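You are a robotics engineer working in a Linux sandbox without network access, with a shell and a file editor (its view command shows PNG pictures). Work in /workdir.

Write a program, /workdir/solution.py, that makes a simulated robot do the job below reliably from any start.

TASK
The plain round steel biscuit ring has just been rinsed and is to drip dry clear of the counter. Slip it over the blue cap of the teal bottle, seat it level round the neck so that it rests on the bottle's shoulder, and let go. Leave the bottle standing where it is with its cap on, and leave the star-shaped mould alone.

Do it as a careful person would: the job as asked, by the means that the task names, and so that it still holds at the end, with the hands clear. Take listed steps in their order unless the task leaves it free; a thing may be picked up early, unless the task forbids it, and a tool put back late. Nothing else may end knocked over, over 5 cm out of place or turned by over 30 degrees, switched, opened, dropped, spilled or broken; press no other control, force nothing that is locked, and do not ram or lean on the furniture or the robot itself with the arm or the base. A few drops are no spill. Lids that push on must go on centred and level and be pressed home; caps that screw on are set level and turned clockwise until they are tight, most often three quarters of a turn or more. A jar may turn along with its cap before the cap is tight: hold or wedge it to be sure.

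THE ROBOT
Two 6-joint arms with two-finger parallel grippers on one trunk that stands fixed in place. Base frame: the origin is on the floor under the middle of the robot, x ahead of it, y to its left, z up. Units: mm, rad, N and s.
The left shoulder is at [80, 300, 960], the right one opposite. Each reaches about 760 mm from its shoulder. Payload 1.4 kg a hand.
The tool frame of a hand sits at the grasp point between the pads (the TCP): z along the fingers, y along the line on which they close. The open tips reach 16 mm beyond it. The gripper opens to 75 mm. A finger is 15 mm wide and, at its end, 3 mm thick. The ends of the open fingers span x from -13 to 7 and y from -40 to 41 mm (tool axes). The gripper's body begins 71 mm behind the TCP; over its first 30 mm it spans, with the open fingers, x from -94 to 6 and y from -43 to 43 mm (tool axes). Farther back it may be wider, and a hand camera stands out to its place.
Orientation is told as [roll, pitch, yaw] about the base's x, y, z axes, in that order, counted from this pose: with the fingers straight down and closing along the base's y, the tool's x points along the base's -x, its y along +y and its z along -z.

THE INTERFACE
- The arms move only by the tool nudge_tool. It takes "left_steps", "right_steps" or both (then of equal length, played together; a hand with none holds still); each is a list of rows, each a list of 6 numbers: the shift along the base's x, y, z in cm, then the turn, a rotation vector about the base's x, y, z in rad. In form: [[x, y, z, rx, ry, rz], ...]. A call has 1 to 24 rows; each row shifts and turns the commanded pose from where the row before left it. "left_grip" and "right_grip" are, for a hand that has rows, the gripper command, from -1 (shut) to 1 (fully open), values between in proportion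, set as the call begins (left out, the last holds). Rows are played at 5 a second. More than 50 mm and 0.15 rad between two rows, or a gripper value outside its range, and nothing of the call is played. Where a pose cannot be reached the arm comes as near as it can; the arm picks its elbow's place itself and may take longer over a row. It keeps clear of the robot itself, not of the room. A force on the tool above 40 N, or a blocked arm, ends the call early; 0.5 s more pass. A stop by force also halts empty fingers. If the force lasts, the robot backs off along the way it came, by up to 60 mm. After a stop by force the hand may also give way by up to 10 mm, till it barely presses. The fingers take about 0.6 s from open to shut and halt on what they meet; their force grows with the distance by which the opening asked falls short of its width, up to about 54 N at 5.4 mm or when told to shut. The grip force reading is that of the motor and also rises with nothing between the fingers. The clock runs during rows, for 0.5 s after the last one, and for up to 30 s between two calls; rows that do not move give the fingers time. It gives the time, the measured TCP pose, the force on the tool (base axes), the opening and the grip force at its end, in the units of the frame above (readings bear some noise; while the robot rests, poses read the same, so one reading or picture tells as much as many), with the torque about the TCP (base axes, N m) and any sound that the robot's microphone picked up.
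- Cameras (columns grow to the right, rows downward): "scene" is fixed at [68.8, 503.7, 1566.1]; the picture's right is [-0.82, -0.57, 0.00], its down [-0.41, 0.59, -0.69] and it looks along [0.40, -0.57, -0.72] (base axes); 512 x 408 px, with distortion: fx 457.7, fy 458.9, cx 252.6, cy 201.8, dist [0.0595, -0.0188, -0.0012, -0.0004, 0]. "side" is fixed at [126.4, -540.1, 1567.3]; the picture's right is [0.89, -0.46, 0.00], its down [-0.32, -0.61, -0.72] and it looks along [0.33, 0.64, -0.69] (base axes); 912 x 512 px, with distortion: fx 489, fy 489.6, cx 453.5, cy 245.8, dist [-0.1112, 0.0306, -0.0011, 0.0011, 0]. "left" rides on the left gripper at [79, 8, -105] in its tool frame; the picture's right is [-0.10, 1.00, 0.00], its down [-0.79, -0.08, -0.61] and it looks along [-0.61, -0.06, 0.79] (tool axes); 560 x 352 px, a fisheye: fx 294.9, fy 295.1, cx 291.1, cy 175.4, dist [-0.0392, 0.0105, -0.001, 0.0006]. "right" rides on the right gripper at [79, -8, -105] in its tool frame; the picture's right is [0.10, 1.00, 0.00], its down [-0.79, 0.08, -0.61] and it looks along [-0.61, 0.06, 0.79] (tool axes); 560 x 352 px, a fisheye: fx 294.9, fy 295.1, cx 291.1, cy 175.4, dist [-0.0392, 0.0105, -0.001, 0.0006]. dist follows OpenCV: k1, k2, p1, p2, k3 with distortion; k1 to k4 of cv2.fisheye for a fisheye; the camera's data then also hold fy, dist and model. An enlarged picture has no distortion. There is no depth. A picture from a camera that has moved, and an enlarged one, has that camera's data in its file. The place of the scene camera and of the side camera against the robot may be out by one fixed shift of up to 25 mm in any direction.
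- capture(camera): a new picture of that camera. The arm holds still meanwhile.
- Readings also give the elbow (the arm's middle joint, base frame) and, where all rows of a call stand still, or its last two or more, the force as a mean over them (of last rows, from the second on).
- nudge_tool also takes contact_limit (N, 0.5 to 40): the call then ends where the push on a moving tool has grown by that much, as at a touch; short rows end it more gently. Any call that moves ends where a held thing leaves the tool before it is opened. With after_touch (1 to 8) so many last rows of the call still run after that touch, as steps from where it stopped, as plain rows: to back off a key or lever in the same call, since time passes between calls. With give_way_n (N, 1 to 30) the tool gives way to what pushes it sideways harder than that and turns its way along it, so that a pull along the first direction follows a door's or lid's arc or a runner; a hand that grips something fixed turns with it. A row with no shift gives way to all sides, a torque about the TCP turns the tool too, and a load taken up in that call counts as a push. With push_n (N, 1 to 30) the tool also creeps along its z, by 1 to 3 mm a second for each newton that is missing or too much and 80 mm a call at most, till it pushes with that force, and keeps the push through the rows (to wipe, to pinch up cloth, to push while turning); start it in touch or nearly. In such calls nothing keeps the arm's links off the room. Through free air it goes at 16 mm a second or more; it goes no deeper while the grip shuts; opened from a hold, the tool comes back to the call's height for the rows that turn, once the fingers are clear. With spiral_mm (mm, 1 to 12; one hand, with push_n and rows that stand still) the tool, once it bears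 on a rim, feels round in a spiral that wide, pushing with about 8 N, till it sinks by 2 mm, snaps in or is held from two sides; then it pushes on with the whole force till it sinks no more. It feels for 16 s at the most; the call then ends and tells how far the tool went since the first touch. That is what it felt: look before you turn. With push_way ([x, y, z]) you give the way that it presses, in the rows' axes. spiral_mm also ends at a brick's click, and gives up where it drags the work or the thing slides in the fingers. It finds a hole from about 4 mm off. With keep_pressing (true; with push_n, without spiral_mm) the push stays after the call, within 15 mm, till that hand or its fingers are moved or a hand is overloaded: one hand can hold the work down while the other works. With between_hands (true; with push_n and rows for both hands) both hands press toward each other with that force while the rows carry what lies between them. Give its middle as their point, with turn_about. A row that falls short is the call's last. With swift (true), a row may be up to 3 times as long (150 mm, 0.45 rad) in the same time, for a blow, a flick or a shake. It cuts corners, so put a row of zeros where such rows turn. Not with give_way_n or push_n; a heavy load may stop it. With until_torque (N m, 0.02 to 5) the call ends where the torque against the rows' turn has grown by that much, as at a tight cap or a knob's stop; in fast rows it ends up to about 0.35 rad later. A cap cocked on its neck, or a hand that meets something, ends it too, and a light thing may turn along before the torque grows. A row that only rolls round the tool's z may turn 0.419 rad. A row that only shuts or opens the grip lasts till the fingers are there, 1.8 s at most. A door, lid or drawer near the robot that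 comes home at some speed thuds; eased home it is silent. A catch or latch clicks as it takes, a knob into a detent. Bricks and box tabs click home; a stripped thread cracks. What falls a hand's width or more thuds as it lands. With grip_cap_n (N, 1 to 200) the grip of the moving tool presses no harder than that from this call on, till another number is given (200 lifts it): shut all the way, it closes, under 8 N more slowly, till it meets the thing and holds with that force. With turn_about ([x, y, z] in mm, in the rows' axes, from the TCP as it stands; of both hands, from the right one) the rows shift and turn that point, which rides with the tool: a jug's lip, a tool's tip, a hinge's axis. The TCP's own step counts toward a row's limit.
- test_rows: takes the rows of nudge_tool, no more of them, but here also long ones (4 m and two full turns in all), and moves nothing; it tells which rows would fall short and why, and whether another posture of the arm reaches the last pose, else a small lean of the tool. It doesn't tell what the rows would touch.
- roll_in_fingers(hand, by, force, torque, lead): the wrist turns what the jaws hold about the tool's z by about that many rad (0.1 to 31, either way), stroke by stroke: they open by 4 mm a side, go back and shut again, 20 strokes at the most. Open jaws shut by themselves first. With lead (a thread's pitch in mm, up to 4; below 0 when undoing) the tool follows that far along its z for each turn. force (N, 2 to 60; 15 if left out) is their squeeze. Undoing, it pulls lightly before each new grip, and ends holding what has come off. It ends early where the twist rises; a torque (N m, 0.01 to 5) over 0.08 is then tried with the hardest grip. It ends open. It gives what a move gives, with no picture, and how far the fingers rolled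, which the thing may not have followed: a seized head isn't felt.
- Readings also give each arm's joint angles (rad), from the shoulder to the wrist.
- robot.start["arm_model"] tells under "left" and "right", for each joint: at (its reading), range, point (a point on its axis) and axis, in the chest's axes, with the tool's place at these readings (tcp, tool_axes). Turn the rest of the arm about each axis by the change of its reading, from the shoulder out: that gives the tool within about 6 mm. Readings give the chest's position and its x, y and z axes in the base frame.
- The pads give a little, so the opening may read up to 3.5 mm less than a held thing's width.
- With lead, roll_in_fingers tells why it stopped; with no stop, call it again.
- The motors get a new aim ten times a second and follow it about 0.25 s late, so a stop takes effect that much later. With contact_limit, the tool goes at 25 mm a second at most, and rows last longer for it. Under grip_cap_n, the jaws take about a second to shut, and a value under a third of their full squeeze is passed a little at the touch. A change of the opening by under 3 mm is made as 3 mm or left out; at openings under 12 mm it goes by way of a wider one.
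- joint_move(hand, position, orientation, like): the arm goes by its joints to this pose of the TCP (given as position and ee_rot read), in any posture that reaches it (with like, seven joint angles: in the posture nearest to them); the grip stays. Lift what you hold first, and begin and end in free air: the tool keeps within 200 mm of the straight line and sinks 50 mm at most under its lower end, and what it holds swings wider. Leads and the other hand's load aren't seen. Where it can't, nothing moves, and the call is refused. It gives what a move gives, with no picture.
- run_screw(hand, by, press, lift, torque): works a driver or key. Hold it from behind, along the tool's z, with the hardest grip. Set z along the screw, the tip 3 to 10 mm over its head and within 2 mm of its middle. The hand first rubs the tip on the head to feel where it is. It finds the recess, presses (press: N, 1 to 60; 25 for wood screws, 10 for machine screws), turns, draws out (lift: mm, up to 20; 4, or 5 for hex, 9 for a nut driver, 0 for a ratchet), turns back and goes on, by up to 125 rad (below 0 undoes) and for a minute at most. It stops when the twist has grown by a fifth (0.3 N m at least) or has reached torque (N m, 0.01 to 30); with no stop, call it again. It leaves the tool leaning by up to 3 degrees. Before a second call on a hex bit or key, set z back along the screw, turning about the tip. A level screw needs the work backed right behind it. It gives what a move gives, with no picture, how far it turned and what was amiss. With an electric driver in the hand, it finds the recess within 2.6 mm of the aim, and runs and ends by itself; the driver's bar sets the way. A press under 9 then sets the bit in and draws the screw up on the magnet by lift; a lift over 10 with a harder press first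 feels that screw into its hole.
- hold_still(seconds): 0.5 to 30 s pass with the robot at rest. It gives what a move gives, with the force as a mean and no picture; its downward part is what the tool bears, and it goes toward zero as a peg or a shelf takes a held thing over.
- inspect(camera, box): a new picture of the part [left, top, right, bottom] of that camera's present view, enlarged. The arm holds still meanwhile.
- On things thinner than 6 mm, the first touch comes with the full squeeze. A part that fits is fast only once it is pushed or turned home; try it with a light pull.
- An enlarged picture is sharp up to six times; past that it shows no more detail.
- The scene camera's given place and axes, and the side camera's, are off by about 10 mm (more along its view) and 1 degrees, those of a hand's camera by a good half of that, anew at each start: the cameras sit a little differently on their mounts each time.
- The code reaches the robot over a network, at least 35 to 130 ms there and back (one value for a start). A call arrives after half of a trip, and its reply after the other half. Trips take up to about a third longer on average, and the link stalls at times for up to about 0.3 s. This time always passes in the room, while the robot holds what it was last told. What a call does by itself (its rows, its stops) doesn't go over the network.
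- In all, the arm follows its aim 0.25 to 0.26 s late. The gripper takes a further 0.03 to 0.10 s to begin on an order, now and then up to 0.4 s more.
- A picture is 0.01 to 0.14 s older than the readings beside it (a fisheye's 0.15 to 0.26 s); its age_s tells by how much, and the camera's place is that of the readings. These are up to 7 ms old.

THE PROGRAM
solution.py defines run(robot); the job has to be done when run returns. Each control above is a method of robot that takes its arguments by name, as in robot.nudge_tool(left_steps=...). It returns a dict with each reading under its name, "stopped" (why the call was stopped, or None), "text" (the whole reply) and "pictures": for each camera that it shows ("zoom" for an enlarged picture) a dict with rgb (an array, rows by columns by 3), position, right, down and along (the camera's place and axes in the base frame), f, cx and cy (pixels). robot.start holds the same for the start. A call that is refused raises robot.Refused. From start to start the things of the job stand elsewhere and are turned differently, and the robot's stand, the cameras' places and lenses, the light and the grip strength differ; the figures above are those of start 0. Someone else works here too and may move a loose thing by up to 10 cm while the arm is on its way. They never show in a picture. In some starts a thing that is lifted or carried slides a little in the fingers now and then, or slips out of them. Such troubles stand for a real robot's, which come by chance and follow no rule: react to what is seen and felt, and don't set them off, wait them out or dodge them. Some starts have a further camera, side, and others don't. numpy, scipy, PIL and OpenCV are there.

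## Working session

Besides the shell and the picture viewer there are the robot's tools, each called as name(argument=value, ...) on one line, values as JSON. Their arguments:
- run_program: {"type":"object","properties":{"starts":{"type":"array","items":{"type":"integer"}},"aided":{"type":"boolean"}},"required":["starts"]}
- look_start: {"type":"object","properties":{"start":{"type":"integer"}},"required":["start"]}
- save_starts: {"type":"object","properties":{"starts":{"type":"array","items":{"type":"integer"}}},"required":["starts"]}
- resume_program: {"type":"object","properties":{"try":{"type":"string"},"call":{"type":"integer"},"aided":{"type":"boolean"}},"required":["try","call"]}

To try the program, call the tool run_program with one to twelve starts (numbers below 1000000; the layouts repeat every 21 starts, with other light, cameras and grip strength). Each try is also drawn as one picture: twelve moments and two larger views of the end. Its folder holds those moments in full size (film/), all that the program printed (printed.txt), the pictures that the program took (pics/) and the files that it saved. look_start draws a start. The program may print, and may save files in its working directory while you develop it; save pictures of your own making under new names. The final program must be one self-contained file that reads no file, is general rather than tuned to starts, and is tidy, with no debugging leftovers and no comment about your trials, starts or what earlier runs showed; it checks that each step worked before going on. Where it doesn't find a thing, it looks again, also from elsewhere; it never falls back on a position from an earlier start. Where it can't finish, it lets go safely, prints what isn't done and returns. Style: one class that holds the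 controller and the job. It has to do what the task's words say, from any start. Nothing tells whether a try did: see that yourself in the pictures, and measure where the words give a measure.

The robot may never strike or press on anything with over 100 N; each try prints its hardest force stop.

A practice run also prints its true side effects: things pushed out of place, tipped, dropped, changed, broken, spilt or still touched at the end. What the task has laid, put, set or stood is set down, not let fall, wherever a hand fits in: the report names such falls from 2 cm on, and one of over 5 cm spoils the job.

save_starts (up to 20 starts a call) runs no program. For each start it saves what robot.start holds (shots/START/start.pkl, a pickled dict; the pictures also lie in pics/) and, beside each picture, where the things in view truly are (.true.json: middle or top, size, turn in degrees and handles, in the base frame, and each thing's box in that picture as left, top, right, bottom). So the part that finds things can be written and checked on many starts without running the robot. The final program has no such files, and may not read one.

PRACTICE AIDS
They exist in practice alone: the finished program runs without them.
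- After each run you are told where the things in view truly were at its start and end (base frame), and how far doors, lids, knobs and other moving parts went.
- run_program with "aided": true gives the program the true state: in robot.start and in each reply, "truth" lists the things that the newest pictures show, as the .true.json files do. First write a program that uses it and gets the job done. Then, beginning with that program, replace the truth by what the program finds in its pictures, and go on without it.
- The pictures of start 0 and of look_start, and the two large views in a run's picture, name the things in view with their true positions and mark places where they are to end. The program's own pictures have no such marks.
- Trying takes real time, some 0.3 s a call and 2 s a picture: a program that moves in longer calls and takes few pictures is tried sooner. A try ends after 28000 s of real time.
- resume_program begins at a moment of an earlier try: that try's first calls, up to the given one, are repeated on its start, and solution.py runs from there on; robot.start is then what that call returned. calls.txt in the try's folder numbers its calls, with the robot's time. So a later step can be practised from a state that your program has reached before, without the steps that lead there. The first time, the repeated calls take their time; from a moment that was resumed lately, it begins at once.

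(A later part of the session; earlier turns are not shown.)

run_program(starts=[21,22,23,24,25,26,27,28,29,30,31,32], aided=true)

```text
start 21: the program ran to its end; ended at 152 s after 118 calls; force stops 0; side effects: round cutter was dropped, not set down; picture: runs/018_start21/film.png
truly, at the start (base frame, mm): round biscuit mould middle [590.0, -10.0, 909.0], turned -90.0 degrees; hand gel bottle middle [530.0, 120.0, 958.0], turned -90.0 degrees; coin middle [550.0, -250.0, 901.0], turned -90.0 degrees; fried pastel middle [582.0, 292.0, 916.0], turned -85.0 degrees; pastel tray middle [580.0, 400.0, 907.0], turned -90.0 degrees; fried pastel middle [579.0, 400.0, 916.0], turned -87.0 degrees; debit card middle [520.0, -100.0, 900.0], turned -78.0 degrees; lid middle [530.0, 120.0, 1011.0], turned -90.0 degrees; fried pastel middle [580.0, 509.0, 916.0], turned -88.0 degrees; star biscuit mould middle [630.0, -143.0, 909.0], turned -90.0 degrees; terminal confirm key middle [707.0, -248.0, 931.0], slid to -0.0 (shut 0.0, open 4.0); terminal zero key middle [707.0, -220.0, 931.0], slid to -0.0 (shut 0.0, open 4.0); terminal clear key middle [707.0, -192.0, 931.0], slid to -0.0 (shut 0.0, open 4.0); cash drawer middle [646.0, -550.0, 941.0], slid to 0.0 (shut 0.0, open 272.0); terminal nine key middle [732.0, -248.0, 931.0], slid to -0.0 (shut 0.0, open 4.0); terminal eight key middle [732.0, -220.0, 931.0], slid to -0.0 (shut 0.0, open 4.0)
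truly, at the end (base frame, mm): round biscuit mould middle [604.0, -122.0, 919.0], turned 14.0 degrees; hand gel bottle middle [530.0, 120.0, 958.0], turned -90.0 degrees; star biscuit mould middle [631.0, -144.0, 909.0], turned -88.0 degrees; debit card middle [520.0, -100.0, 900.0], turned -78.0 degrees; terminal clear key middle [707.0, -192.0, 931.0], slid to -0.0 (shut 0.0, open 4.0); coin middle [550.0, -250.0, 901.0], turned -90.0 degrees; terminal zero key middle [707.0, -220.0, 931.0], slid to -0.0 (shut 0.0, open 4.0); terminal seven key middle [732.0, -192.0, 931.0], slid to -0.0 (shut 0.0, open 4.0); terminal eight key middle [732.0, -220.0, 931.0], slid to -0.0 (shut 0.0, open 4.0); terminal confirm key middle [707.0, -248.0, 931.0], slid to -0.0 (shut 0.0, open 4.0); terminal four key middle [757.0, -192.0, 931.0], slid to -0.0 (shut 0.0, open 4.0); terminal nine key middle [732.0, -248.0, 931.0], slid to -0.0 (shut 0.0, open 4.0); terminal five key middle [757.0, -220.0, 931.0], slid to -0.0 (shut 0.0, open 4.0); terminal one key middle [782.0, -192.0, 931.0], slid to -0.0 (shut 0.0, open 4.0); terminal six key middle [757.0, -248.0, 931.0], slid to -0.0 (shut 0.0, open 4.0); terminal two key middle [782.0, -220.0, 931.0], slid to -0.0 (shut 0.0, open 4.0)
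truly, parts that move: terminal confirm key slides from 0 (shut) to 4 (open) mm: -0 at the start, -0 to -0 on the way, -0 at the end; terminal zero key slides from 0 (shut) to 4 (open) mm: -0 at the start, -0 to -0 on the way, -0 at the end; terminal clear key slides from 0 (shut) to 4 (open) mm: -0 at the start, -0 to -0 on the way, -0 at the end; cash drawer slides from 0 (shut) to 272 (open) mm: 0 at the start, 0 to 0 on the way, 0 at the end; terminal nine key slides from 0 (shut) to 4 (open) mm: -0 at the start, -0 to -0 on the way, -0 at the end; terminal eight key slides from 0 (shut) to 4 (open) mm: -0 at the start, -0 to -0 on the way, -0 at the end; terminal seven key slides from 0 (shut) to 4 (open) mm: -0 at the start, -0 to -0 on the way, -0 at the end; terminal four key slides from 0 (shut) to 4 (open) mm: -0 at the start, -0 to -0 on the way, -0 at the end
mode ('drop', 0.0)
Setback: emulated slip
Setback: the fingers didn't get round the ring
Setback: row 1 steps farther than a row can; nothing moved
Setback: row 1 steps farther than a row can; nothing moved
Setback: row 1 steps farther than a row can; nothing moved
Not done: the hand isn't clear.
Not done: the ring isn't seated level.

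start 22: the program ran to its end; ended at 248 s after 178 calls; force stops 0; side effects: round cutter tipped; round cutter was dropped, not set down; picture: runs/018_start22/film.png
truly, at the start (base frame, mm): round biscuit mould middle [590.0, 40.0, 909.0], turned -90.0 degrees; hand gel bottle middle [530.0, 170.0, 958.0], turned -90.0 degrees; coin middle [550.0, -200.0, 901.0], turned -90.0 degrees; fried pastel middle [582.0, 342.0, 916.0], turned -85.0 degrees; lid middle [530.0, 170.0, 1011.0], turned -90.0 degrees; pastel tray middle [580.0, 450.0, 907.0], turned -90.0 degrees; fried pastel middle [579.0, 450.0, 916.0], turned -87.0 degrees; debit card middle [520.0, -50.0, 900.0], turned -78.0 degrees; fried pastel middle [580.0, 559.0, 916.0], turned -88.0 degrees; star biscuit mould middle [630.0, -93.0, 909.0], turned -90.0 degrees; cash drawer middle [646.0, -500.0, 941.0], slid to 0.0 (shut 0.0, open 272.0); terminal confirm key middle [707.0, -198.0, 931.0], slid to -0.0 (shut 0.0, open 4.0); till zero key middle [630.0, -512.0, 1045.0], slid to -0.0 (shut 0.0, open 4.0); terminal zero key middle [707.0, -170.0, 931.0], slid to -0.0 (shut 0.0, open 4.0); till one key middle [662.0, -480.0, 1045.0], slid to -0.0 (shut 0.0, open 4.0); terminal clear key middle [707.0, -142.0, 931.0], slid to -0.0 (shut 0.0, open 4.0)
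truly, at the end (base frame, mm): 
truly, parts that move: cash drawer slides from 0 (shut) to 272 (open) mm: 0 at the start, 0 to 0 on the way, 0 at the end; terminal confirm key slides from 0 (shut) to 4 (open) mm: -0 at the start, -0 to -0 on the way, -0 at the end; till zero key slides from 0 (shut) to 4 (open) mm: -0 at the start, -0 to -0 on the way, -0 at the end; terminal zero key slides from 0 (shut) to 4 (open) mm: -0 at the start, -0 to -0 on the way, -0 at the end; till one key slides from 0 (shut) to 4 (open) mm: -0 at the start, -0 to -0 on the way, -0 at the end; terminal clear key slides from 0 (shut) to 4 (open) mm: -0 at the start, -0 to -0 on the way, -0 at the end; terminal nine key slides from 0 (shut) to 4 (open) mm: -0 at the start, -0 to -0 on the way, -0 at the end; terminal seven key slides from 0 (shut) to 4 (open) mm: -0 at the start, -0 to -0 on the way, -0 at the end
mode ('drop', 0.45)
Setback: emulated slip
Setback: the ring and the bottle were not both found within one hand's reach
Setback: the ring and the bottle were not both found within one hand's reach
Setback: the ring and the bottle were not both found within one hand's reach
Setback: the ring and the bottle were not both found within one hand's reach
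Setback: the ring and the bottle were not both found within one hand's reach
Not done: the ring isn't seated level.

start 23: the program ran to its end; ended at 471 s after 428 calls; force stops 0; side effects: round cutter tipped; round cutter was dropped, not set down; picture: runs/018_start23/film.png
truly, at the start (base frame, mm): round biscuit mould middle [590.0, -10.0, 909.0], turned -90.0 degrees; hand gel bottle middle [530.0, 120.0, 958.0], turned -90.0 degrees; coin middle [550.0, -250.0, 901.0], turned -90.0 degrees; fried pastel middle [582.0, 292.0, 916.0], turned -85.0 degrees; debit card middle [520.0, -100.0, 900.0], turned -78.0 degrees; pastel tray middle [580.0, 400.0, 907.0], turned -90.0 degrees; fried pastel middle [579.0, 400.0, 916.0], turned -87.0 degrees; lid middle [530.0, 120.0, 1011.0], turned -90.0 degrees; fried pastel middle [580.0, 509.0, 916.0], turned -88.0 degrees; star biscuit mould middle [630.0, -143.0, 909.0], turned -90.0 degrees; terminal confirm key middle [707.0, -248.0, 931.0], slid to -0.0 (shut 0.0, open 4.0); terminal zero key middle [707.0, -220.0, 931.0], slid to -0.0 (shut 0.0, open 4.0); terminal clear key middle [707.0, -192.0, 931.0], slid to -0.0 (shut 0.0, open 4.0); cash drawer middle [646.0, -550.0, 941.0], slid to 0.0 (shut 0.0, open 272.0); terminal nine key middle [732.0, -248.0, 931.0], slid to -0.0 (shut 0.0, open 4.0); terminal eight key middle [732.0, -220.0, 931.0], slid to -0.0 (shut 0.0, open 4.0)
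truly, at the end (base frame, mm): round biscuit mould middle [481.0, -21.0, 925.0], turned -178.0 degrees; hand gel bottle middle [530.0, 120.0, 958.0], turned -90.0 degrees; lid middle [530.0, 120.0, 1011.0], turned -90.0 degrees; coin middle [550.0, -250.0, 901.0], turned -90.0 degrees; fried pastel middle [582.0, 292.0, 916.0], turned -85.0 degrees; fried pastel middle [579.0, 400.0, 916.0], turned -87.0 degrees; pastel tray middle [580.0, 400.0, 907.0], turned -90.0 degrees; debit card middle [520.0, -100.0, 900.0], turned -78.0 degrees; fried pastel middle [580.0, 509.0, 916.0], turned -88.0 degrees; star biscuit mould middle [630.0, -143.0, 909.0], turned -90.0 degrees; till one key middle [662.0, -530.0, 1045.0], slid to -0.0 (shut 0.0, open 4.0); terminal confirm key middle [707.0, -248.0, 931.0], slid to -0.0 (shut 0.0, open 4.0); till zero key middle [630.0, -562.0, 1045.0], slid to -0.0 (shut 0.0, open 4.0); terminal zero key middle [707.0, -220.0, 931.0], slid to -0.0 (shut 0.0, open 4.0); terminal clear key middle [707.0, -192.0, 931.0], slid to -0.0 (shut 0.0, open 4.0); terminal nine key middle [732.0, -248.0, 931.0], slid to -0.0 (shut 0.0, open 4.0)
truly, parts that move: terminal confirm key slides from 0 (shut) to 4 (open) mm: -0 at the start, -0 to -0 on the way, -0 at the end; terminal zero key slides from 0 (shut) to 4 (open) mm: -0 at the start, -0 to -0 on the way, -0 at the end; terminal clear key slides from 0 (shut) to 4 (open) mm: -0 at the start, -0 to -0 on the way, -0 at the end; cash drawer slides from 0 (shut) to 272 (open) mm: 0 at the start, 0 to 0 on the way, 0 at the end; terminal nine key slides from 0 (shut) to 4 (open) mm: -0 at the start, -0 to -0 on the way, -0 at the end; terminal eight key slides from 0 (shut) to 4 (open) mm: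 -0 at the start, -0 to -0 on the way, -0 at the end; terminal seven key slides from 0 (shut) to 4 (open) mm: -0 at the start, -0 to -0 on the way, -0 at the end; terminal four key slides from 0 (shut) to 4 (open) mm: -0 at the start, -0 to -0 on the way, -0 at the end
mode ('drop', 0.65)
Setback: emulated slip
Setback: the ring and the bottle were not both found within one hand's reach
Setback: the ring and the bottle were not both found within one hand's reach
Setback: the ring and the bottle were not both found within one hand's reach
Setback: the ring and the bottle were not both found within one hand's reach
Setback: the ring and the bottle were not both found within one hand's reach
Not done: the ring isn't seated level.

start 24: the program ran to its end; ended at 104 s after 68 calls; force stops 0; side effects: round cutter tipped; picture: runs/018_start24/film.png
truly, at the start (base frame, mm): round biscuit mould middle [640.0, -110.0, 909.0], turned -90.0 degrees; hand gel bottle middle [580.0, 20.0, 958.0], turned -90.0 degrees; debit card middle [570.0, -200.0, 900.0], turned -78.0 degrees; coin middle [600.0, -350.0, 901.0], turned -90.0 degrees; pastel tray middle [630.0, 300.0, 907.0], turned -90.0 degrees; fried pastel middle [629.0, 300.0, 916.0], turned -87.0 degrees; fried pastel middle [630.0, 409.0, 916.0], turned -88.0 degrees; fried pastel middle [632.0, 192.0, 916.0], turned -85.0 degrees; star biscuit mould middle [680.0, -243.0, 909.0], turned -90.0 degrees; lid middle [580.0, 20.0, 1011.0], turned -90.0 degrees; terminal clear key middle [757.0, -292.0, 931.0], slid to -0.0 (shut 0.0, open 4.0); terminal zero key middle [757.0, -320.0, 931.0], slid to -0.0 (shut 0.0, open 4.0); terminal confirm key middle [757.0, -348.0, 931.0], slid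 to -0.0 (shut 0.0, open 4.0); warm display switch middle [579.0, 630.0, 945.0], turned to 0.0 degrees (shut 0.0, open 60.0); terminal seven key middle [782.0, -292.0, 931.0], slid to -0.0 (shut 0.0, open 4.0); terminal eight key middle [782.0, -320.0, 931.0], slid to -0.0 (shut 0.0, open 4.0)
truly, at the end (base frame, mm): round biscuit mould middle [581.0, 20.0, 992.0], turned 91.0 degrees; hand gel bottle middle [581.0, 20.0, 958.0], turned -90.0 degrees; pastel tray middle [630.0, 300.0, 907.0], turned -90.0 degrees; fried pastel middle [629.0, 300.0, 916.0], turned -87.0 degrees; fried pastel middle [630.0, 409.0, 916.0], turned -88.0 degrees; fried pastel middle [632.0, 192.0, 916.0], turned -85.0 degrees; debit card middle [570.0, -200.0, 900.0], turned -78.0 degrees; coin middle [600.0, -350.0, 901.0], turned -90.0 degrees; star biscuit mould middle [680.0, -243.0, 909.0], turned -90.0 degrees; lid middle [581.0, 20.0, 1011.0], turned -90.0 degrees; terminal clear key middle [757.0, -292.0, 931.0], slid to -0.0 (shut 0.0, open 4.0); terminal zero key middle [757.0, -320.0, 931.0], slid to -0.0 (shut 0.0, open 4.0); terminal confirm key middle [757.0, -348.0, 931.0], slid to -0.0 (shut 0.0, open 4.0); warm display switch middle [579.0, 630.0, 945.0], turned to 0.0 degrees (shut 0.0, open 60.0); terminal seven key middle [782.0, -292.0, 931.0], slid to -0.0 (shut 0.0, open 4.0); terminal eight key middle [782.0, -320.0, 931.0], slid to -0.0 (shut 0.0, open 4.0)
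truly, parts that move: terminal clear key slides from 0 (shut) to 4 (open) mm: -0 at the start, -0 to -0 on the way, -0 at the end; terminal zero key slides from 0 (shut) to 4 (open) mm: -0 at the start, -0 to -0 on the way, -0 at the end; terminal confirm key slides from 0 (shut) to 4 (open) mm: -0 at the start, -0 to -0 on the way, -0 at the end; warm display switch turns from 0 (shut) to 60 (open) degrees: 0 at the start, 0 to 0 on the way, 0 at the end; terminal seven key slides from 0 (shut) to 4 (open) mm: -0 at the start, -0 to -0 on the way, -0 at the end; terminal eight key slides from 0 (shut) to 4 (open) mm: -0 at the start, -0 to -0 on the way, -0 at the end; terminal four key slides from 0 (shut) to 4 (open) mm: -0 at the start, -0 to -0 on the way, -0 at the end
mode ('drop', 0.8)
Setback: emulated slip
The ring rests level on the bottle's shoulder.

start 25: the program ran to its end; ended at 131 s after 82 calls; force stops 0; side effects: none; picture: runs/018_start25/film.png
truly, at the start (base frame, mm): round biscuit mould middle [590.0, -10.0, 909.0], turned -90.0 degrees; hand gel bottle middle [530.0, 120.0, 958.0], turned -90.0 degrees; coin middle [550.0, -250.0, 901.0], turned -90.0 degrees; fried pastel middle [582.0, 292.0, 916.0], turned -85.0 degrees; pastel tray middle [580.0, 400.0, 907.0], turned -90.0 degrees; fried pastel middle [579.0, 400.0, 916.0], turned -87.0 degrees; debit card middle [520.0, -100.0, 900.0], turned -78.0 degrees; lid middle [530.0, 120.0, 1011.0], turned -90.0 degrees; fried pastel middle [580.0, 509.0, 916.0], turned -88.0 degrees; star biscuit mould middle [630.0, -143.0, 909.0], turned -90.0 degrees; terminal confirm key middle [707.0, -248.0, 931.0], slid to -0.0 (shut 0.0, open 4.0); terminal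 zero key middle [707.0, -220.0, 931.0], slid to -0.0 (shut 0.0, open 4.0); terminal clear key middle [707.0, -192.0, 931.0], slid to -0.0 (shut 0.0, open 4.0); cash drawer middle [646.0, -550.0, 941.0], slid to 0.0 (shut 0.0, open 272.0); terminal nine key middle [732.0, -248.0, 931.0], slid to -0.0 (shut 0.0, open 4.0); terminal eight key middle [732.0, -220.0, 931.0], slid to -0.0 (shut 0.0, open 4.0)
truly, at the end (base frame, mm): round biscuit mould middle [532.0, 118.0, 992.0], turned -93.0 degrees; hand gel bottle middle [532.0, 118.0, 958.0], turned -90.0 degrees; lid middle [532.0, 118.0, 1011.0], turned -90.0 degrees; coin middle [550.0, -250.0, 901.0], turned -90.0 degrees; fried pastel middle [582.0, 292.0, 916.0], turned -85.0 degrees; fried pastel middle [579.0, 400.0, 916.0], turned -87.0 degrees; pastel tray middle [580.0, 400.0, 907.0], turned -90.0 degrees; debit card middle [520.0, -100.0, 900.0], turned -78.0 degrees; fried pastel middle [580.0, 509.0, 916.0], turned -88.0 degrees; star biscuit mould middle [630.0, -143.0, 909.0], turned -90.0 degrees; terminal confirm key middle [707.0, -248.0, 931.0], slid to -0.0 (shut 0.0, open 4.0); terminal zero key middle [707.0, -220.0, 931.0], slid to -0.0 (shut 0.0, open 4.0); terminal clear key middle [707.0, -192.0, 931.0], slid to -0.0 (shut 0.0, open 4.0); cash drawer middle [646.0, -550.0, 941.0], slid to 0.0 (shut 0.0, open 272.0); terminal nine key middle [732.0, -248.0, 931.0], slid to -0.0 (shut 0.0, open 4.0); terminal eight key middle [732.0, -220.0, 931.0], slid to -0.0 (shut 0.0, open 4.0)
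truly, parts that move: terminal confirm key slides from 0 (shut) to 4 (open) mm: -0 at the start, -0 to -0 on the way, -0 at the end; terminal zero key slides from 0 (shut) to 4 (open) mm: -0 at the start, -0 to -0 on the way, -0 at the end; terminal clear key slides from 0 (shut) to 4 (open) mm: -0 at the start, -0 to -0 on the way, -0 at the end; cash drawer slides from 0 (shut) to 272 (open) mm: 0 at the start, 0 to 0 on the way, 0 at the end; terminal nine key slides from 0 (shut) to 4 (open) mm: -0 at the start, -0 to -0 on the way, -0 at the end; terminal eight key slides from 0 (shut) to 4 (open) mm: -0 at the start, -0 to -0 on the way, -0 at the end; terminal seven key slides from 0 (shut) to 4 (open) mm: -0 at the start, -0 to -0 on the way, -0 at the end; terminal four key slides from 0 (shut) to 4 (open) mm: -0 at the start, -0 to -0 on the way, -0 at the end
mode ('overcap',)
Setback: emulated slip
The ring rests level on the bottle's shoulder.

start 26: the program ran to its end; ended at 124 s after 82 calls; force stops 0; side effects: none; picture: runs/018_start26/film.png
truly, at the start (base frame, mm): round biscuit mould middle [640.0, 140.0, 909.0], turned -90.0 degrees; hand gel bottle middle [580.0, 270.0, 958.0], turned -90.0 degrees; lid middle [580.0, 270.0, 1011.0], turned -90.0 degrees; fried pastel middle [632.0, 442.0, 916.0], turned -85.0 degrees; coin middle [600.0, -100.0, 901.0], turned -90.0 degrees; debit card middle [570.0, 50.0, 900.0], turned -78.0 degrees; cash drawer middle [696.0, -400.0, 941.0], slid to 0.0 (shut 0.0, open 272.0); pastel tray middle [630.0, 550.0, 907.0], turned -90.0 degrees; fried pastel middle [629.0, 550.0, 916.0], turned -87.0 degrees; till zero key middle [680.0, -412.0, 1045.0], slid to -0.0 (shut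 0.0, open 4.0); till drawer key middle [605.0, -550.0, 1020.0], turned to 0.0 degrees (shut 0.0, open 90.0); till one key middle [712.0, -380.0, 1045.0], slid to -0.0 (shut 0.0, open 4.0); till two key middle [712.0, -412.0, 1045.0], slid to -0.0 (shut 0.0, open 4.0); till three key middle [712.0, -444.0, 1045.0], slid to -0.0 (shut 0.0, open 4.0); till four key middle [744.0, -380.0, 1045.0], slid to -0.0 (shut 0.0, open 4.0); till five key middle [744.0, -412.0, 1045.0], slid to -0.0 (shut 0.0, open 4.0)
truly, at the end (base frame, mm): round biscuit mould middle [580.0, 270.0, 992.0], turned -80.0 degrees; hand gel bottle middle [580.0, 270.0, 958.0], turned -90.0 degrees; lid middle [580.0, 270.0, 1011.0], turned -90.0 degrees; coin middle [600.0, -100.0, 901.0], turned -90.0 degrees; cash drawer middle [696.0, -400.0, 941.0], slid to 0.0 (shut 0.0, open 272.0); fried pastel middle [632.0, 442.0, 916.0], turned -85.0 degrees; till zero key middle [680.0, -412.0, 1045.0], slid to -0.0 (shut 0.0, open 4.0); till drawer key middle [605.0, -550.0, 1020.0], turned to 0.0 degrees (shut 0.0, open 90.0); till one key middle [712.0, -380.0, 1045.0], slid to -0.0 (shut 0.0, open 4.0); debit card middle [570.0, 50.0, 900.0], turned -78.0 degrees; till two key middle [712.0, -412.0, 1045.0], slid to -0.0 (shut 0.0, open 4.0); fried pastel middle [629.0, 550.0, 916.0], turned -87.0 degrees; till three key middle [712.0, -444.0, 1045.0], slid to -0.0 (shut 0.0, open 4.0); pastel tray middle [630.0, 550.0, 907.0], turned -90.0 degrees; till four key middle [744.0, -380.0, 1045.0], slid to -0.0 (shut 0.0, open 4.0); till five key middle [744.0, -412.0, 1045.0], slid to -0.0 (shut 0.0, open 4.0)
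truly, parts that move: cash drawer slides from 0 (shut) to 272 (open) mm: 0 at the start, 0 to 0 on the way, 0 at the end; till zero key slides from 0 (shut) to 4 (open) mm: -0 at the start, -0 to -0 on the way, -0 at the end; till drawer key turns from 0 (shut) to 90 (open) degrees: 0 at the start, 0 to 0 on the way, 0 at the end; till one key slides from 0 (shut) to 4 (open) mm: -0 at the start, -0 to -0 on the way, -0 at the end; till two key slides from 0 (shut) to 4 (open) mm: -0 at the start, -0 to -0 on the way, -0 at the end; till three key slides from 0 (shut) to 4 (open) mm: -0 at the start, -0 to -0 on the way, -0 at the end; till four key slides from 0 (shut) to 4 (open) mm: -0 at the start, -0 to -0 on the way, -0 at the end; till five key slides from 0 (shut) to 4 (open) mm: -0 at the start, -0 to -0 on the way, -0 at the end
mode ('putback',)
Setback: emulated failure
The ring rests level on the bottle's shoulder.

start 27: the program ran to its end; ended at 112 s after 75 calls; force stops 0; side effects: none; picture: runs/018_start27/film.png
truly, at the start (base frame, mm): round biscuit mould middle [590.0, -10.0, 909.0], turned -90.0 degrees; hand gel bottle middle [530.0, 120.0, 958.0], turned -90.0 degrees; coin middle [550.0, -250.0, 901.0], turned -90.0 degrees; fried pastel middle [582.0, 292.0, 916.0], turned -85.0 degrees; pastel tray middle [580.0, 400.0, 907.0], turned -90.0 degrees; debit card middle [520.0, -100.0, 900.0], turned -78.0 degrees; fried pastel middle [579.0, 400.0, 916.0], turned -87.0 degrees; lid middle [530.0, 120.0, 1011.0], turned -90.0 degrees; fried pastel middle [580.0, 509.0, 916.0], turned -88.0 degrees; star biscuit mould middle [630.0, -143.0, 909.0], turned -90.0 degrees; terminal confirm key middle [707.0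, -248.0, 931.0], slid to -0.0 (shut 0.0, open 4.0); terminal zero key middle [707.0, -220.0, 931.0], slid to -0.0 (shut 0.0, open 4.0); terminal clear key middle [707.0, -192.0, 931.0], slid to -0.0 (shut 0.0, open 4.0); cash drawer middle [646.0, -550.0, 941.0], slid to 0.0 (shut 0.0, open 272.0); terminal nine key middle [732.0, -248.0, 931.0], slid to -0.0 (shut 0.0, open 4.0); terminal eight key middle [732.0, -220.0, 931.0], slid to -0.0 (shut 0.0, open 4.0)
truly, at the end (base frame, mm): round biscuit mould middle [533.0, 119.0, 992.0], turned -88.0 degrees; hand gel bottle middle [533.0, 120.0, 958.0], turned -90.0 degrees; lid middle [533.0, 120.0, 1011.0], turned -90.0 degrees; coin middle [550.0, -250.0, 901.0], turned -90.0 degrees; fried pastel middle [582.0, 292.0, 916.0], turned -85.0 degrees; fried pastel middle [579.0, 400.0, 916.0], turned -87.0 degrees; pastel tray middle [580.0, 400.0, 907.0], turned -90.0 degrees; debit card middle [520.0, -100.0, 900.0], turned -78.0 degrees; fried pastel middle [580.0, 509.0, 916.0], turned -88.0 degrees; star biscuit mould middle [630.0, -143.0, 909.0], turned -90.0 degrees; terminal confirm key middle [707.0, -248.0, 931.0], slid to -0.0 (shut 0.0, open 4.0); terminal zero key middle [707.0, -220.0, 931.0], slid to -0.0 (shut 0.0, open 4.0); terminal clear key middle [707.0, -192.0, 931.0], slid to -0.0 (shut 0.0, open 4.0); cash drawer middle [646.0, -550.0, 941.0], slid to 0.0 (shut 0.0, open 272.0); terminal nine key middle [732.0, -248.0, 931.0], slid to -0.0 (shut 0.0, open 4.0); terminal eight key middle [732.0, -220.0, 931.0], slid to -0.0 (shut 0.0, open 4.0)
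truly, parts that move: terminal confirm key slides from 0 (shut) to 4 (open) mm: -0 at the start, -0 to -0 on the way, -0 at the end; terminal zero key slides from 0 (shut) to 4 (open) mm: -0 at the start, -0 to -0 on the way, -0 at the end; terminal clear key slides from 0 (shut) to 4 (open) mm: -0 at the start, -0 to -0 on the way, -0 at the end; cash drawer slides from 0 (shut) to 272 (open) mm: 0 at the start, 0 to 0 on the way, 0 at the end; terminal nine key slides from 0 (shut) to 4 (open) mm: -0 at the start, -0 to -0 on the way, -0 at the end; terminal eight key slides from 0 (shut) to 4 (open) mm: -0 at the start, -0 to -0 on the way, -0 at the end; terminal seven key slides from 0 (shut) to 4 (open) mm: -0 at the start, -0 to -0 on the way, -0 at the end; terminal four key slides from 0 (shut) to 4 (open) mm: -0 at the start, -0 to -0 on the way, -0 at the end
mode ('ring', (-70, -70, 0))
Setback: the ring isn't where it was
The ring rests level on the bottle's shoulder.

start 28: the program ran to its end; ended at 80 s after 52 calls; force stops 0; side effects: none; picture: runs/018_start28/film.png
truly, at the start (base frame, mm): round biscuit mould middle [640.0, 140.0, 909.0], turned -90.0 degrees; hand gel bottle middle [580.0, 270.0, 958.0], turned -90.0 degrees; lid middle [580.0, 270.0, 1011.0], turned -90.0 degrees; fried pastel middle [632.0, 442.0, 916.0], turned -85.0 degrees; coin middle [600.0, -100.0, 901.0], turned -90.0 degrees; debit card middle [570.0, 50.0, 900.0], turned -78.0 degrees; cash drawer middle [696.0, -400.0, 941.0], slid to 0.0 (shut 0.0, open 272.0); pastel tray middle [630.0, 550.0, 907.0], turned -90.0 degrees; fried pastel middle [629.0, 550.0, 916.0], turned -87.0 degrees; till zero key middle [680.0, -412.0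, 1045.0], slid to -0.0 (shut 0.0, open 4.0); till drawer key middle [605.0, -550.0, 1020.0], turned to 0.0 degrees (shut 0.0, open 90.0); till total key middle [700.0, -510.0, 1045.0], slid to -0.0 (shut 0.0, open 4.0); star biscuit mould middle [680.0, 7.0, 909.0], turned -90.0 degrees; terminal confirm key middle [757.0, -98.0, 931.0], slid to -0.0 (shut 0.0, open 4.0); fried pastel middle [630.0, 659.0, 916.0], turned -88.0 degrees; terminal zero key middle [757.0, -70.0, 931.0], slid to -0.0 (shut 0.0, open 4.0)
truly, at the end (base frame, mm): round biscuit mould middle [581.0, 270.0, 992.0], turned -76.0 degrees; hand gel bottle middle [581.0, 270.0, 958.0], turned -90.0 degrees; lid middle [581.0, 270.0, 1011.0], turned -90.0 degrees; coin middle [600.0, -100.0, 901.0], turned -90.0 degrees; fried pastel middle [632.0, 442.0, 916.0], turned -85.0 degrees; cash drawer middle [696.0, -400.0, 941.0], slid to 0.0 (shut 0.0, open 272.0); till zero key middle [680.0, -412.0, 1045.0], slid to -0.0 (shut 0.0, open 4.0); till drawer key middle [605.0, -550.0, 1020.0], turned to 0.0 degrees (shut 0.0, open 90.0); debit card middle [570.0, 50.0, 900.0], turned -78.0 degrees; till one key middle [712.0, -380.0, 1045.0], slid to -0.0 (shut 0.0, open 4.0); till two key middle [712.0, -412.0, 1045.0], slid to -0.0 (shut 0.0, open 4.0); fried pastel middle [629.0, 550.0, 916.0], turned -87.0 degrees; till three key middle [712.0, -444.0, 1045.0], slid to -0.0 (shut 0.0, open 4.0); pastel tray middle [630.0, 550.0, 907.0], turned -90.0 degrees; till four key middle [744.0, -380.0, 1045.0], slid to -0.0 (shut 0.0, open 4.0); till five key middle [744.0, -412.0, 1045.0], slid to -0.0 (shut 0.0, open 4.0)
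truly, parts that move: cash drawer slides from 0 (shut) to 272 (open) mm: 0 at the start, 0 to 0 on the way, 0 at the end; till zero key slides from 0 (shut) to 4 (open) mm: -0 at the start, -0 to -0 on the way, -0 at the end; till drawer key turns from 0 (shut) to 90 (open) degrees: 0 at the start, 0 to 0 on the way, 0 at the end; till total key slides from 0 (shut) to 4 (open) mm: -0 at the start, -0 to -0 on the way, -0 at the end; terminal confirm key slides from 0 (shut) to 4 (open) mm: -0 at the start, -0 to -0 on the way, -0 at the end; terminal zero key slides from 0 (shut) to 4 (open) mm: -0 at the start, -0 to -0 on the way, -0 at the end; terminal nine key slides from 0 (shut) to 4 (open) mm: -0 at the start, -0 to -0 on the way, -0 at the end; till one key slides from 0 (shut) to 4 (open) mm: -0 at the start, -0 to -0 on the way, -0 at the end
mode ('ring', (0, -50, 0))
Setback: the ring isn't where it was
The ring rests level on the bottle's shoulder.

start 29: the program ran to its end; ended at 80 s after 55 calls; force stops 0; side effects: none; picture: runs/018_start29/film.png
truly, at the start (base frame, mm): round biscuit mould middle [640.0, -110.0, 909.0], turned -90.0 degrees; hand gel bottle middle [580.0, 20.0, 958.0], turned -90.0 degrees; debit card middle [570.0, -200.0, 900.0], turned -78.0 degrees; coin middle [600.0, -350.0, 901.0], turned -90.0 degrees; pastel tray middle [630.0, 300.0, 907.0], turned -90.0 degrees; fried pastel middle [629.0, 300.0, 916.0], turned -87.0 degrees; fried pastel middle [630.0, 409.0, 916.0], turned -88.0 degrees; fried pastel middle [632.0, 192.0, 916.0], turned -85.0 degrees; star biscuit mould middle [680.0, -243.0, 909.0], turned -90.0 degrees; lid middle [580.0, 20.0, 1011.0], turned -90.0 degrees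; terminal clear key middle [757.0, -292.0, 931.0], slid to -0.0 (shut 0.0, open 4.0); terminal zero key middle [757.0, -320.0, 931.0], slid to -0.0 (shut 0.0, open 4.0); terminal confirm key middle [757.0, -348.0, 931.0], slid to -0.0 (shut 0.0, open 4.0); warm display switch middle [579.0, 630.0, 945.0], turned to 0.0 degrees (shut 0.0, open 60.0); terminal seven key middle [782.0, -292.0, 931.0], slid to -0.0 (shut 0.0, open 4.0); terminal eight key middle [782.0, -320.0, 931.0], slid to -0.0 (shut 0.0, open 4.0)
truly, at the end (base frame, mm): round biscuit mould middle [582.0, 21.0, 992.0], turned -76.0 degrees; hand gel bottle middle [582.0, 21.0, 958.0], turned -90.0 degrees; pastel tray middle [630.0, 300.0, 907.0], turned -90.0 degrees; fried pastel middle [629.0, 300.0, 916.0], turned -87.0 degrees; fried pastel middle [630.0, 409.0, 916.0], turned -88.0 degrees; fried pastel middle [632.0, 192.0, 916.0], turned -85.0 degrees; debit card middle [570.0, -200.0, 900.0], turned -78.0 degrees; coin middle [600.0, -350.0, 901.0], turned -90.0 degrees; star biscuit mould middle [680.0, -243.0, 909.0], turned -90.0 degrees; lid middle [582.0, 21.0, 1011.0], turned -90.0 degrees; terminal clear key middle [757.0, -292.0, 931.0], slid to -0.0 (shut 0.0, open 4.0); terminal zero key middle [757.0, -320.0, 931.0], slid to -0.0 (shut 0.0, open 4.0); terminal confirm key middle [757.0, -348.0, 931.0], slid to -0.0 (shut 0.0, open 4.0); warm display switch middle [579.0, 630.0, 945.0], turned to 0.0 degrees (shut 0.0, open 60.0); terminal seven key middle [782.0, -292.0, 931.0], slid to -0.0 (shut 0.0, open 4.0); terminal eight key middle [782.0, -320.0, 931.0], slid to -0.0 (shut 0.0, open 4.0)
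truly, parts that move: terminal clear key slides from 0 (shut) to 4 (open) mm: -0 at the start, -0 to -0 on the way, -0 at the end; terminal zero key slides from 0 (shut) to 4 (open) mm: -0 at the start, -0 to -0 on the way, -0 at the end; terminal confirm key slides from 0 (shut) to 4 (open) mm: -0 at the start, -0 to -0 on the way, -0 at the end; warm display switch turns from 0 (shut) to 60 (open) degrees: 0 at the start, 0 to 0 on the way, 0 at the end; terminal seven key slides from 0 (shut) to 4 (open) mm: -0 at the start, -0 to -0 on the way, -0 at the end; terminal eight key slides from 0 (shut) to 4 (open) mm: -0 at the start, -0 to -0 on the way, -0 at the end; terminal four key slides from 0 (shut) to 4 (open) mm: -0 at the start, -0 to -0 on the way, -0 at the end
mode ('bottle', (0, 100, 0))
The ring rests level on the bottle's shoulder.

start 30: the program ran to its end; ended at 130 s after 78 calls; force stops 0; side effects: none; picture: runs/018_start30/film.png
truly, at the start (base frame, mm): round biscuit mould middle [590.0, -10.0, 909.0], turned -90.0 degrees; hand gel bottle middle [530.0, 120.0, 958.0], turned -90.0 degrees; coin middle [550.0, -250.0, 901.0], turned -90.0 degrees; fried pastel middle [582.0, 292.0, 916.0], turned -85.0 degrees; pastel tray middle [580.0, 400.0, 907.0], turned -90.0 degrees; fried pastel middle [579.0, 400.0, 916.0], turned -87.0 degrees; debit card middle [520.0, -100.0, 900.0], turned -78.0 degrees; lid middle [530.0, 120.0, 1011.0], turned -90.0 degrees; fried pastel middle [580.0, 509.0, 916.0], turned -88.0 degrees; star biscuit mould middle [630.0, -143.0, 909.0], turned -90.0 degrees; terminal confirm key middle [707.0, -248.0, 931.0], slid to -0.0 (shut 0.0, open 4.0); terminal zero key middle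 [707.0, -220.0, 931.0], slid to -0.0 (shut 0.0, open 4.0); terminal clear key middle [707.0, -192.0, 931.0], slid to -0.0 (shut 0.0, open 4.0); cash drawer middle [646.0, -550.0, 941.0], slid to 0.0 (shut 0.0, open 272.0); terminal nine key middle [732.0, -248.0, 931.0], slid to -0.0 (shut 0.0, open 4.0); terminal eight key middle [732.0, -220.0, 931.0], slid to -0.0 (shut 0.0, open 4.0)
truly, at the end (base frame, mm): round biscuit mould middle [533.0, 118.0, 992.0], turned -92.0 degrees; hand gel bottle middle [533.0, 118.0, 958.0], turned -90.0 degrees; lid middle [533.0, 118.0, 1011.0], turned -90.0 degrees; fried pastel middle [582.0, 292.0, 916.0], turned -85.0 degrees; coin middle [550.0, -250.0, 901.0], turned -90.0 degrees; fried pastel middle [579.0, 400.0, 916.0], turned -87.0 degrees; pastel tray middle [580.0, 400.0, 907.0], turned -90.0 degrees; debit card middle [520.0, -100.0, 900.0], turned -78.0 degrees; fried pastel middle [580.0, 509.0, 916.0], turned -88.0 degrees; star biscuit mould middle [630.0, -143.0, 909.0], turned -90.0 degrees; terminal confirm key middle [707.0, -248.0, 931.0], slid to -0.0 (shut 0.0, open 4.0); terminal zero key middle [707.0, -220.0, 931.0], slid to -0.0 (shut 0.0, open 4.0); terminal clear key middle [707.0, -192.0, 931.0], slid to -0.0 (shut 0.0, open 4.0); cash drawer middle [646.0, -550.0, 941.0], slid to 0.0 (shut 0.0, open 272.0); terminal nine key middle [732.0, -248.0, 931.0], slid to -0.0 (shut 0.0, open 4.0); terminal eight key middle [732.0, -220.0, 931.0], slid to -0.0 (shut 0.0, open 4.0)
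truly, parts that move: terminal confirm key slides from 0 (shut) to 4 (open) mm: -0 at the start, -0 to -0 on the way, -0 at the end; terminal zero key slides from 0 (shut) to 4 (open) mm: -0 at the start, -0 to -0 on the way, -0 at the end; terminal clear key slides from 0 (shut) to 4 (open) mm: -0 at the start, -0 to -0 on the way, -0 at the end; cash drawer slides from 0 (shut) to 272 (open) mm: 0 at the start, 0 to 0 on the way, 0 at the end; terminal nine key slides from 0 (shut) to 4 (open) mm: -0 at the start, -0 to -0 on the way, -0 at the end; terminal eight key slides from 0 (shut) to 4 (open) mm: -0 at the start, -0 to -0 on the way, -0 at the end; terminal seven key slides from 0 (shut) to 4 (open) mm: -0 at the start, -0 to -0 on the way, -0 at the end; terminal four key slides from 0 (shut) to 4 (open) mm: -0 at the start, -0 to -0 on the way, -0 at the end
mode ('bottle', (-100, 0, 0))
The ring rests level on the bottle's shoulder.

start 31: the program ran to its end; ended at 76 s after 52 calls; force stops 0; side effects: none; picture: runs/018_start31/film.png
truly, at the start (base frame, mm): round biscuit mould middle [590.0, -10.0, 909.0], turned -90.0 degrees; hand gel bottle middle [530.0, 120.0, 958.0], turned -90.0 degrees; coin middle [550.0, -250.0, 901.0], turned -90.0 degrees; fried pastel middle [582.0, 292.0, 916.0], turned -85.0 degrees; pastel tray middle [580.0, 400.0, 907.0], turned -90.0 degrees; fried pastel middle [579.0, 400.0, 916.0], turned -87.0 degrees; debit card middle [520.0, -100.0, 900.0], turned -78.0 degrees; lid middle [530.0, 120.0, 1011.0], turned -90.0 degrees; fried pastel middle [580.0, 509.0, 916.0], turned -88.0 degrees; star biscuit mould middle [630.0, -143.0, 909.0], turned -90.0 degrees; terminal confirm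 key middle [707.0, -248.0, 931.0], slid to -0.0 (shut 0.0, open 4.0); terminal zero key middle [707.0, -220.0, 931.0], slid to -0.0 (shut 0.0, open 4.0); terminal clear key middle [707.0, -192.0, 931.0], slid to -0.0 (shut 0.0, open 4.0); cash drawer middle [646.0, -550.0, 941.0], slid to 0.0 (shut 0.0, open 272.0); terminal nine key middle [732.0, -248.0, 931.0], slid to -0.0 (shut 0.0, open 4.0); terminal eight key middle [732.0, -220.0, 931.0], slid to -0.0 (shut 0.0, open 4.0)
truly, at the end (base frame, mm): round biscuit mould middle [531.0, 119.0, 992.0], turned -93.0 degrees; hand gel bottle middle [530.0, 120.0, 958.0], turned -90.0 degrees; lid middle [530.0, 120.0, 1011.0], turned -90.0 degrees; coin middle [550.0, -250.0, 901.0], turned -90.0 degrees; fried pastel middle [582.0, 292.0, 916.0], turned -85.0 degrees; fried pastel middle [579.0, 400.0, 916.0], turned -87.0 degrees; pastel tray middle [580.0, 400.0, 907.0], turned -90.0 degrees; debit card middle [520.0, -100.0, 900.0], turned -78.0 degrees; fried pastel middle [580.0, 509.0, 916.0], turned -88.0 degrees; till one key middle [662.0, -530.0, 1045.0], slid to -0.0 (shut 0.0, open 4.0); star biscuit mould middle [630.0, -143.0, 909.0], turned -90.0 degrees; till zero key middle [630.0, -562.0, 1045.0], slid to -0.0 (shut 0.0, open 4.0); terminal confirm key middle [707.0, -248.0, 931.0], slid to -0.0 (shut 0.0, open 4.0); terminal zero key middle [707.0, -220.0, 931.0], slid to -0.0 (shut 0.0, open 4.0); terminal clear key middle [707.0, -192.0, 931.0], slid to -0.0 (shut 0.0, open 4.0); till four key middle [694.0, -530.0, 1045.0], slid to -0.0 (shut 0.0, open 4.0)
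truly, parts that move: terminal confirm key slides from 0 (shut) to 4 (open) mm: -0 at the start, -0 to -0 on the way, -0 at the end; terminal zero key slides from 0 (shut) to 4 (open) mm: -0 at the start, -0 to -0 on the way, -0 at the end; terminal clear key slides from 0 (shut) to 4 (open) mm: -0 at the start, -0 to -0 on the way, -0 at the end; cash drawer slides from 0 (shut) to 272 (open) mm: 0 at the start, 0 to 0 on the way, 0 at the end; terminal nine key slides from 0 (shut) to 4 (open) mm: -0 at the start, -0 to -0 on the way, -0 at the end; terminal eight key slides from 0 (shut) to 4 (open) mm: -0 at the start, -0 to -0 on the way, -0 at the end; till zero key slides from 0 (shut) to 4 (open) mm: -0 at the start, -0 to -0 on the way, -0 at the end; till one key slides from 0 (shut) to 4 (open) mm: -0 at the start, -0 to -0 on the way, -0 at the end
mode ('bottle', (40, -80, 0))
The ring rests level on the bottle's shoulder.

start 32: the program ran to its end; ended at 423 s after 364 calls; force stops 0; side effects: round cutter tipped; round cutter was dropped, not set down; picture: runs/018_start32/film.png
truly, at the start (base frame, mm): round biscuit mould middle [640.0, 140.0, 909.0], turned -90.0 degrees; hand gel bottle middle [580.0, 270.0, 958.0], turned -90.0 degrees; lid middle [580.0, 270.0, 1011.0], turned -90.0 degrees; fried pastel middle [632.0, 442.0, 916.0], turned -85.0 degrees; coin middle [600.0, -100.0, 901.0], turned -90.0 degrees; debit card middle [570.0, 50.0, 900.0], turned -78.0 degrees; cash drawer middle [696.0, -400.0, 941.0], slid to 0.0 (shut 0.0, open 272.0); pastel tray middle [630.0, 550.0, 907.0], turned -90.0 degrees; fried pastel middle [629.0, 550.0, 916.0], turned -87.0 degrees; till zero key middle [680.0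, -412.0, 1045.0], slid to -0.0 (shut 0.0, open 4.0); till drawer key middle [605.0, -550.0, 1020.0], turned to 0.0 degrees (shut 0.0, open 90.0); till one key middle [712.0, -380.0, 1045.0], slid to -0.0 (shut 0.0, open 4.0); till two key middle [712.0, -412.0, 1045.0], slid to -0.0 (shut 0.0, open 4.0); till three key middle [712.0, -444.0, 1045.0], slid to -0.0 (shut 0.0, open 4.0); till four key middle [744.0, -380.0, 1045.0], slid to -0.0 (shut 0.0, open 4.0); till five key middle [744.0, -412.0, 1045.0], slid to -0.0 (shut 0.0, open 4.0)
truly, at the end (base frame, mm): round biscuit mould middle [801.0, 5.0, 925.0], turned -173.0 degrees; hand gel bottle middle [580.0, 270.0, 958.0], turned -90.0 degrees; lid middle [580.0, 270.0, 1011.0], turned -90.0 degrees; till zero key middle [680.0, -412.0, 1045.0], slid to -0.0 (shut 0.0, open 4.0); till one key middle [712.0, -380.0, 1045.0], slid to -0.0 (shut 0.0, open 4.0); till two key middle [712.0, -412.0, 1045.0], slid to -0.0 (shut 0.0, open 4.0); till drawer key middle [605.0, -550.0, 1020.0], turned to 0.0 degrees (shut 0.0, open 90.0); fried pastel middle [632.0, 442.0, 916.0], turned -85.0 degrees; till three key middle [712.0, -444.0, 1045.0], slid to -0.0 (shut 0.0, open 4.0); till four key middle [744.0, -380.0, 1045.0], slid to -0.0 (shut 0.0, open 4.0); cash drawer middle [696.0, -400.0, 941.0], slid to 0.0 (shut 0.0, open 272.0); till five key middle [744.0, -412.0, 1045.0], slid to -0.0 (shut 0.0, open 4.0); coin middle [600.0, -100.0, 901.0], turned -90.0 degrees; till total key middle [700.0, -510.0, 1045.0], slid to -0.0 (shut 0.0, open 4.0); till six key middle [744.0, -444.0, 1045.0], slid to -0.0 (shut 0.0, open 4.0); till seven key middle [776.0, -380.0, 1045.0], slid to -0.0 (shut 0.0, open 4.0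)
truly, parts that move: cash drawer slides from 0 (shut) to 272 (open) mm: 0 at the start, 0 to 0 on the way, 0 at the end; till zero key slides from 0 (shut) to 4 (open) mm: -0 at the start, -0 to -0 on the way, -0 at the end; till drawer key turns from 0 (shut) to 90 (open) degrees: 0 at the start, 0 to 0 on the way, 0 at the end; till one key slides from 0 (shut) to 4 (open) mm: -0 at the start, -0 to -0 on the way, -0 at the end; till two key slides from 0 (shut) to 4 (open) mm: -0 at the start, -0 to -0 on the way, -0 at the end; till three key slides from 0 (shut) to 4 (open) mm: -0 at the start, -0 to -0 on the way, -0 at the end; till four key slides from 0 (shut) to 4 (open) mm: -0 at the start, -0 to -0 on the way, -0 at the end; till five key slides from 0 (shut) to 4 (open) mm: -0 at the start, -0 to -0 on the way, -0 at the end
mode ('drop', 0.9)
Setback: emulated slip
Setback: the ring isn't on the bottle
Setback: the ring and the bottle were not both found within one hand's reach
Setback: the ring and the bottle were not both found within one hand's reach
Setback: the ring and the bottle were not both found within one hand's reach
Setback: the ring isn't on the bottle
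Not done: the ring isn't seated level.
```

```bash
cd /workdir && sed -n '/EMULATED/,$p' runs/018_start21/log.txt | grep -v '\-> q' | cut -c1-220 | tail -60
```

```text
    fit ring [ 542.   120.4 1001.2] err [-62.  242.4  82.2] ax [ 29.  -13.7] true 26 q 0.51
[85]  pic#58 left zoom camoff [  78.6    7.4 -105.8] true ring [ 604. -122.  919.] cap [ 530.  120. 1019.]
    fit ring [ 621.1 -154.8  913.2] err [ 17.1 -32.8  -5.8] ax [-3.7  2.2] true 26 q 0.41
    fit ring [ 619.6 -153.8  916.6] err [ 15.6 -31.8  -2.4] ax [ 0.6 -2.5] true 26 q 0.41
    fit ring [ 603.5 -136.   920.2] err [ -0.5 -14.    1.2] ax [-17.2  19.1] true 26 q 0.71
    fit ring [ 618.3 -150.8  914.5] err [ 14.3 -28.8  -4.5] ax [-32.6  26.3] true 26 q 0.40
    bias [-1.6  0.4  1.1] mount [-0.9  1.3  4.8]
plan left 38 0 True
[85] pick t=104.2
[86]  to [ 556.   -96.  1019.4] tilt 53.0 err [0.1 0.3 1.6] [ 0.  -0.1  0. ] F [0.0, 0.2, 1.4] w 74.9
[87]  pic#59 left zoom camoff [  79.     7.7 -104.9] true ring [ 604. -122.  919.] cap [ 530.  120. 1019.]
    fit ring [ 598.9 -121.4  917. ] err [-5.1  0.6 -2. ] ax [ 0.1 -3.2] true 26 q 0.46
    fit ring [ 618.2 -131.7  926.7] err [14.2 -9.7  7.7] ax [-2.9  2.3] true 26 q 0.54
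    fit ring [ 603.4 -135.8  918.1] err [ -0.6 -13.8  -0.9] ax [ 23.1 -16.3] true 26 q 0.56
    fit ring [ 609.9 -126.6  924. ] err [ 5.9 -4.6  5. ] ax [-17.8  18.1] true 26 q 0.74
[88]  to [ 590.3 -110.3  965.1] tilt 54.5 err [ 1.7 -1.1  3.3] [-0.4 -0.3  0.1] F [0.1, -0.8, 0.1] w 74.9
[89]  pic#60 left zoom camoff [  78.5    7.7 -105. ] true ring [ 604. -122.  919.] cap [ 530.  120. 1019.]
    fit ring [ 609.9 -118.1  919.7] err [5.9 3.9 0.7] ax [0.7 1.7] true 26 q 0.54
    fit ring [ 611.4 -121.5  925.5] err [7.4 0.5 6.5] ax [-17.4  17.3] true 26 q 0.77
[89] grasp t=114.2
[90]  to [ 603.2 -115.   926.8] tilt 62.4 err [-0.8 -0.3 11.1] [-0.5 -0.2 -0. ] F [5.3, -3.7, 3.7] w 74.9
[91]  to [ 603.2 -115.   926.8] tilt 62.4 err [-0.5 -0.1 10.3] [-0.5 -0.2 -0.1] F [-2.4, 0.3, 3.5] w 74.9
[92]  to [ 603.2 -115.   926.8] tilt 62.4 err [-0.4 -0.3 10. ] [-0.4 -0.2 -0.1] F [-6.0, 4.0, 2.4] w 74.9
[93]  to [ 603.2 -115.   926.8] tilt 62.4 err [-0.1 -0.3 10.4] [-0.4 -0.3 -0.2] F [-1.2, 0.3, 3.4] w 74.9
[94]  pic#61 left zoom camoff [  79.     7.3 -105.1] true ring [ 604. -122.  919.] cap [ 530.  120. 1019.]
    fit ring [ 608.9 -119.   925. ] err [4.9 3.  6. ] ax [-17.7  16.9] true 26 q 0.79
[95]  to [ 600.7 -112.6  926.3] tilt 62.4 err [ 1.7 -2.  14.3] [-1.4 -1.  -0.2] F [6.4, -4.5, 2.9] w 74.9
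[96]  to [ 600.7 -112.6  926.3] tilt 62.4 err [ 1.4 -2.1 13.9] [-1.2 -0.9 -0. ] F [3.3, -2.3, 4.1] w 74.9
[97]  to [ 600.7 -112.6  926.3] tilt 62.4 err [ 1.2 -2.3 13.7] [-1.2 -0.9 -0.1] F [-3.2, 3.1, 2.2] w 74.9
[98]  to [ 600.7 -112.6  926.3] tilt 62.4 err [ 1.7 -1.6 13.7] [-1.2 -0.9  0. ] F [-5.0, 2.2, 2.1] w 74.9
[99]  pic#62 left zoom camoff [  78.7    7.3 -105. ] true ring [ 604. -122.  919.] cap [ 530.  120. 1019.]
    fit ring [ 608.2 -119.2  925. ] err [4.2 2.8 6. ] ax [-17.7  17. ] true 26 q 0.82
[100]  to [ 600.  -112.7  926.3] tilt 62.4 err [ 2.  -2.  13.8] [-1.2 -0.9 -0. ] F [0.9, -0.6, 3.4] w 74.9
[101]  to [ 600.  -112.7  926.3] tilt 62.4 err [ 1.6 -2.5 13.6] [-1.  -0.8 -0. ] F [-2.6, 2.4, 3.2] w 74.9
[102]  to [ 600.  -112.7  926.3] tilt 62.4 err [ 1.7 -2.4 14.1] [-1.1 -1.  -0. ] F [0.4, -0.7, 3.2] w 74.9
[103]  to [ 600.  -112.7  926.3] tilt 62.4 err [ 1.8 -2.2 13.9] [-1.1 -0.9 -0.1] F [3.0, -2.1, 3.2] w 74.9
[104]  pic#63 left zoom camoff [  78.8    7.2 -104.8] true ring [ 604. -122.  919.] cap [ 530.  120. 1019.]
    fit ring [ 607.8 -120.   925.1] err [3.8 2.  6.1] ax [-17.8  16.8] true 26 q 0.83
[105]  to [ 599.5 -113.5  926.4] tilt 62.4 err [ 1.2 -2.8 13.9] [-1.2 -0.9 -0. ] F [1.2, -0.6, 3.2] w 74.9
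[106]  to [ 599.5 -113.5  926.4] tilt 62.4 err [ 1.5 -2.4 13.8] [-1.2 -0.9 -0.1] F [2.0, -1.5, 3.4] w 74.9
[107]  to [ 599.5 -113.5  926.4] tilt 62.4 err [ 1.3 -2.7 13.9] [-1.1 -0.9 -0.1] F [1.8, -0.7, 3.4] w 74.9
[108]  to [ 599.5 -113.5  926.4] tilt 62.4 err [ 1.9 -1.9 13.8] [-1.1 -0.9 -0. ] F [1.9, -0.9, 4.5] w 74.9
[109]  pic#64 left zoom camoff [  78.7    7.7 -104.9] true ring [ 604. -122.  919.] cap [ 530.  120. 1019.]
    fit ring [ 607.6 -120.3  925.2] err [3.6 1.7 6.2] ax [-17.7  16.9] true 26 q 0.81
PRINT Setback: the fingers didn't get round the ring
[109] withdraw t=142.2
[110] release t=144.2
[111] stand_back t=145.6
PRINT Setback: row 1 steps farther than a row can; nothing moved
[111] withdraw t=145.6
[112] release t=147.4
[113] stand_back t=148.8
PRINT Setback: row 1 steps farther than a row can; nothing moved
[113] withdraw t=148.8
[114] release t=150.5
[115] stand_back t=151.9
PRINT Setback: row 1 steps farther than a row can; nothing moved
PRINT Not done: the hand isn't clear.
PRINT Not done: the ring isn't seated level.
end 151.9 115
```

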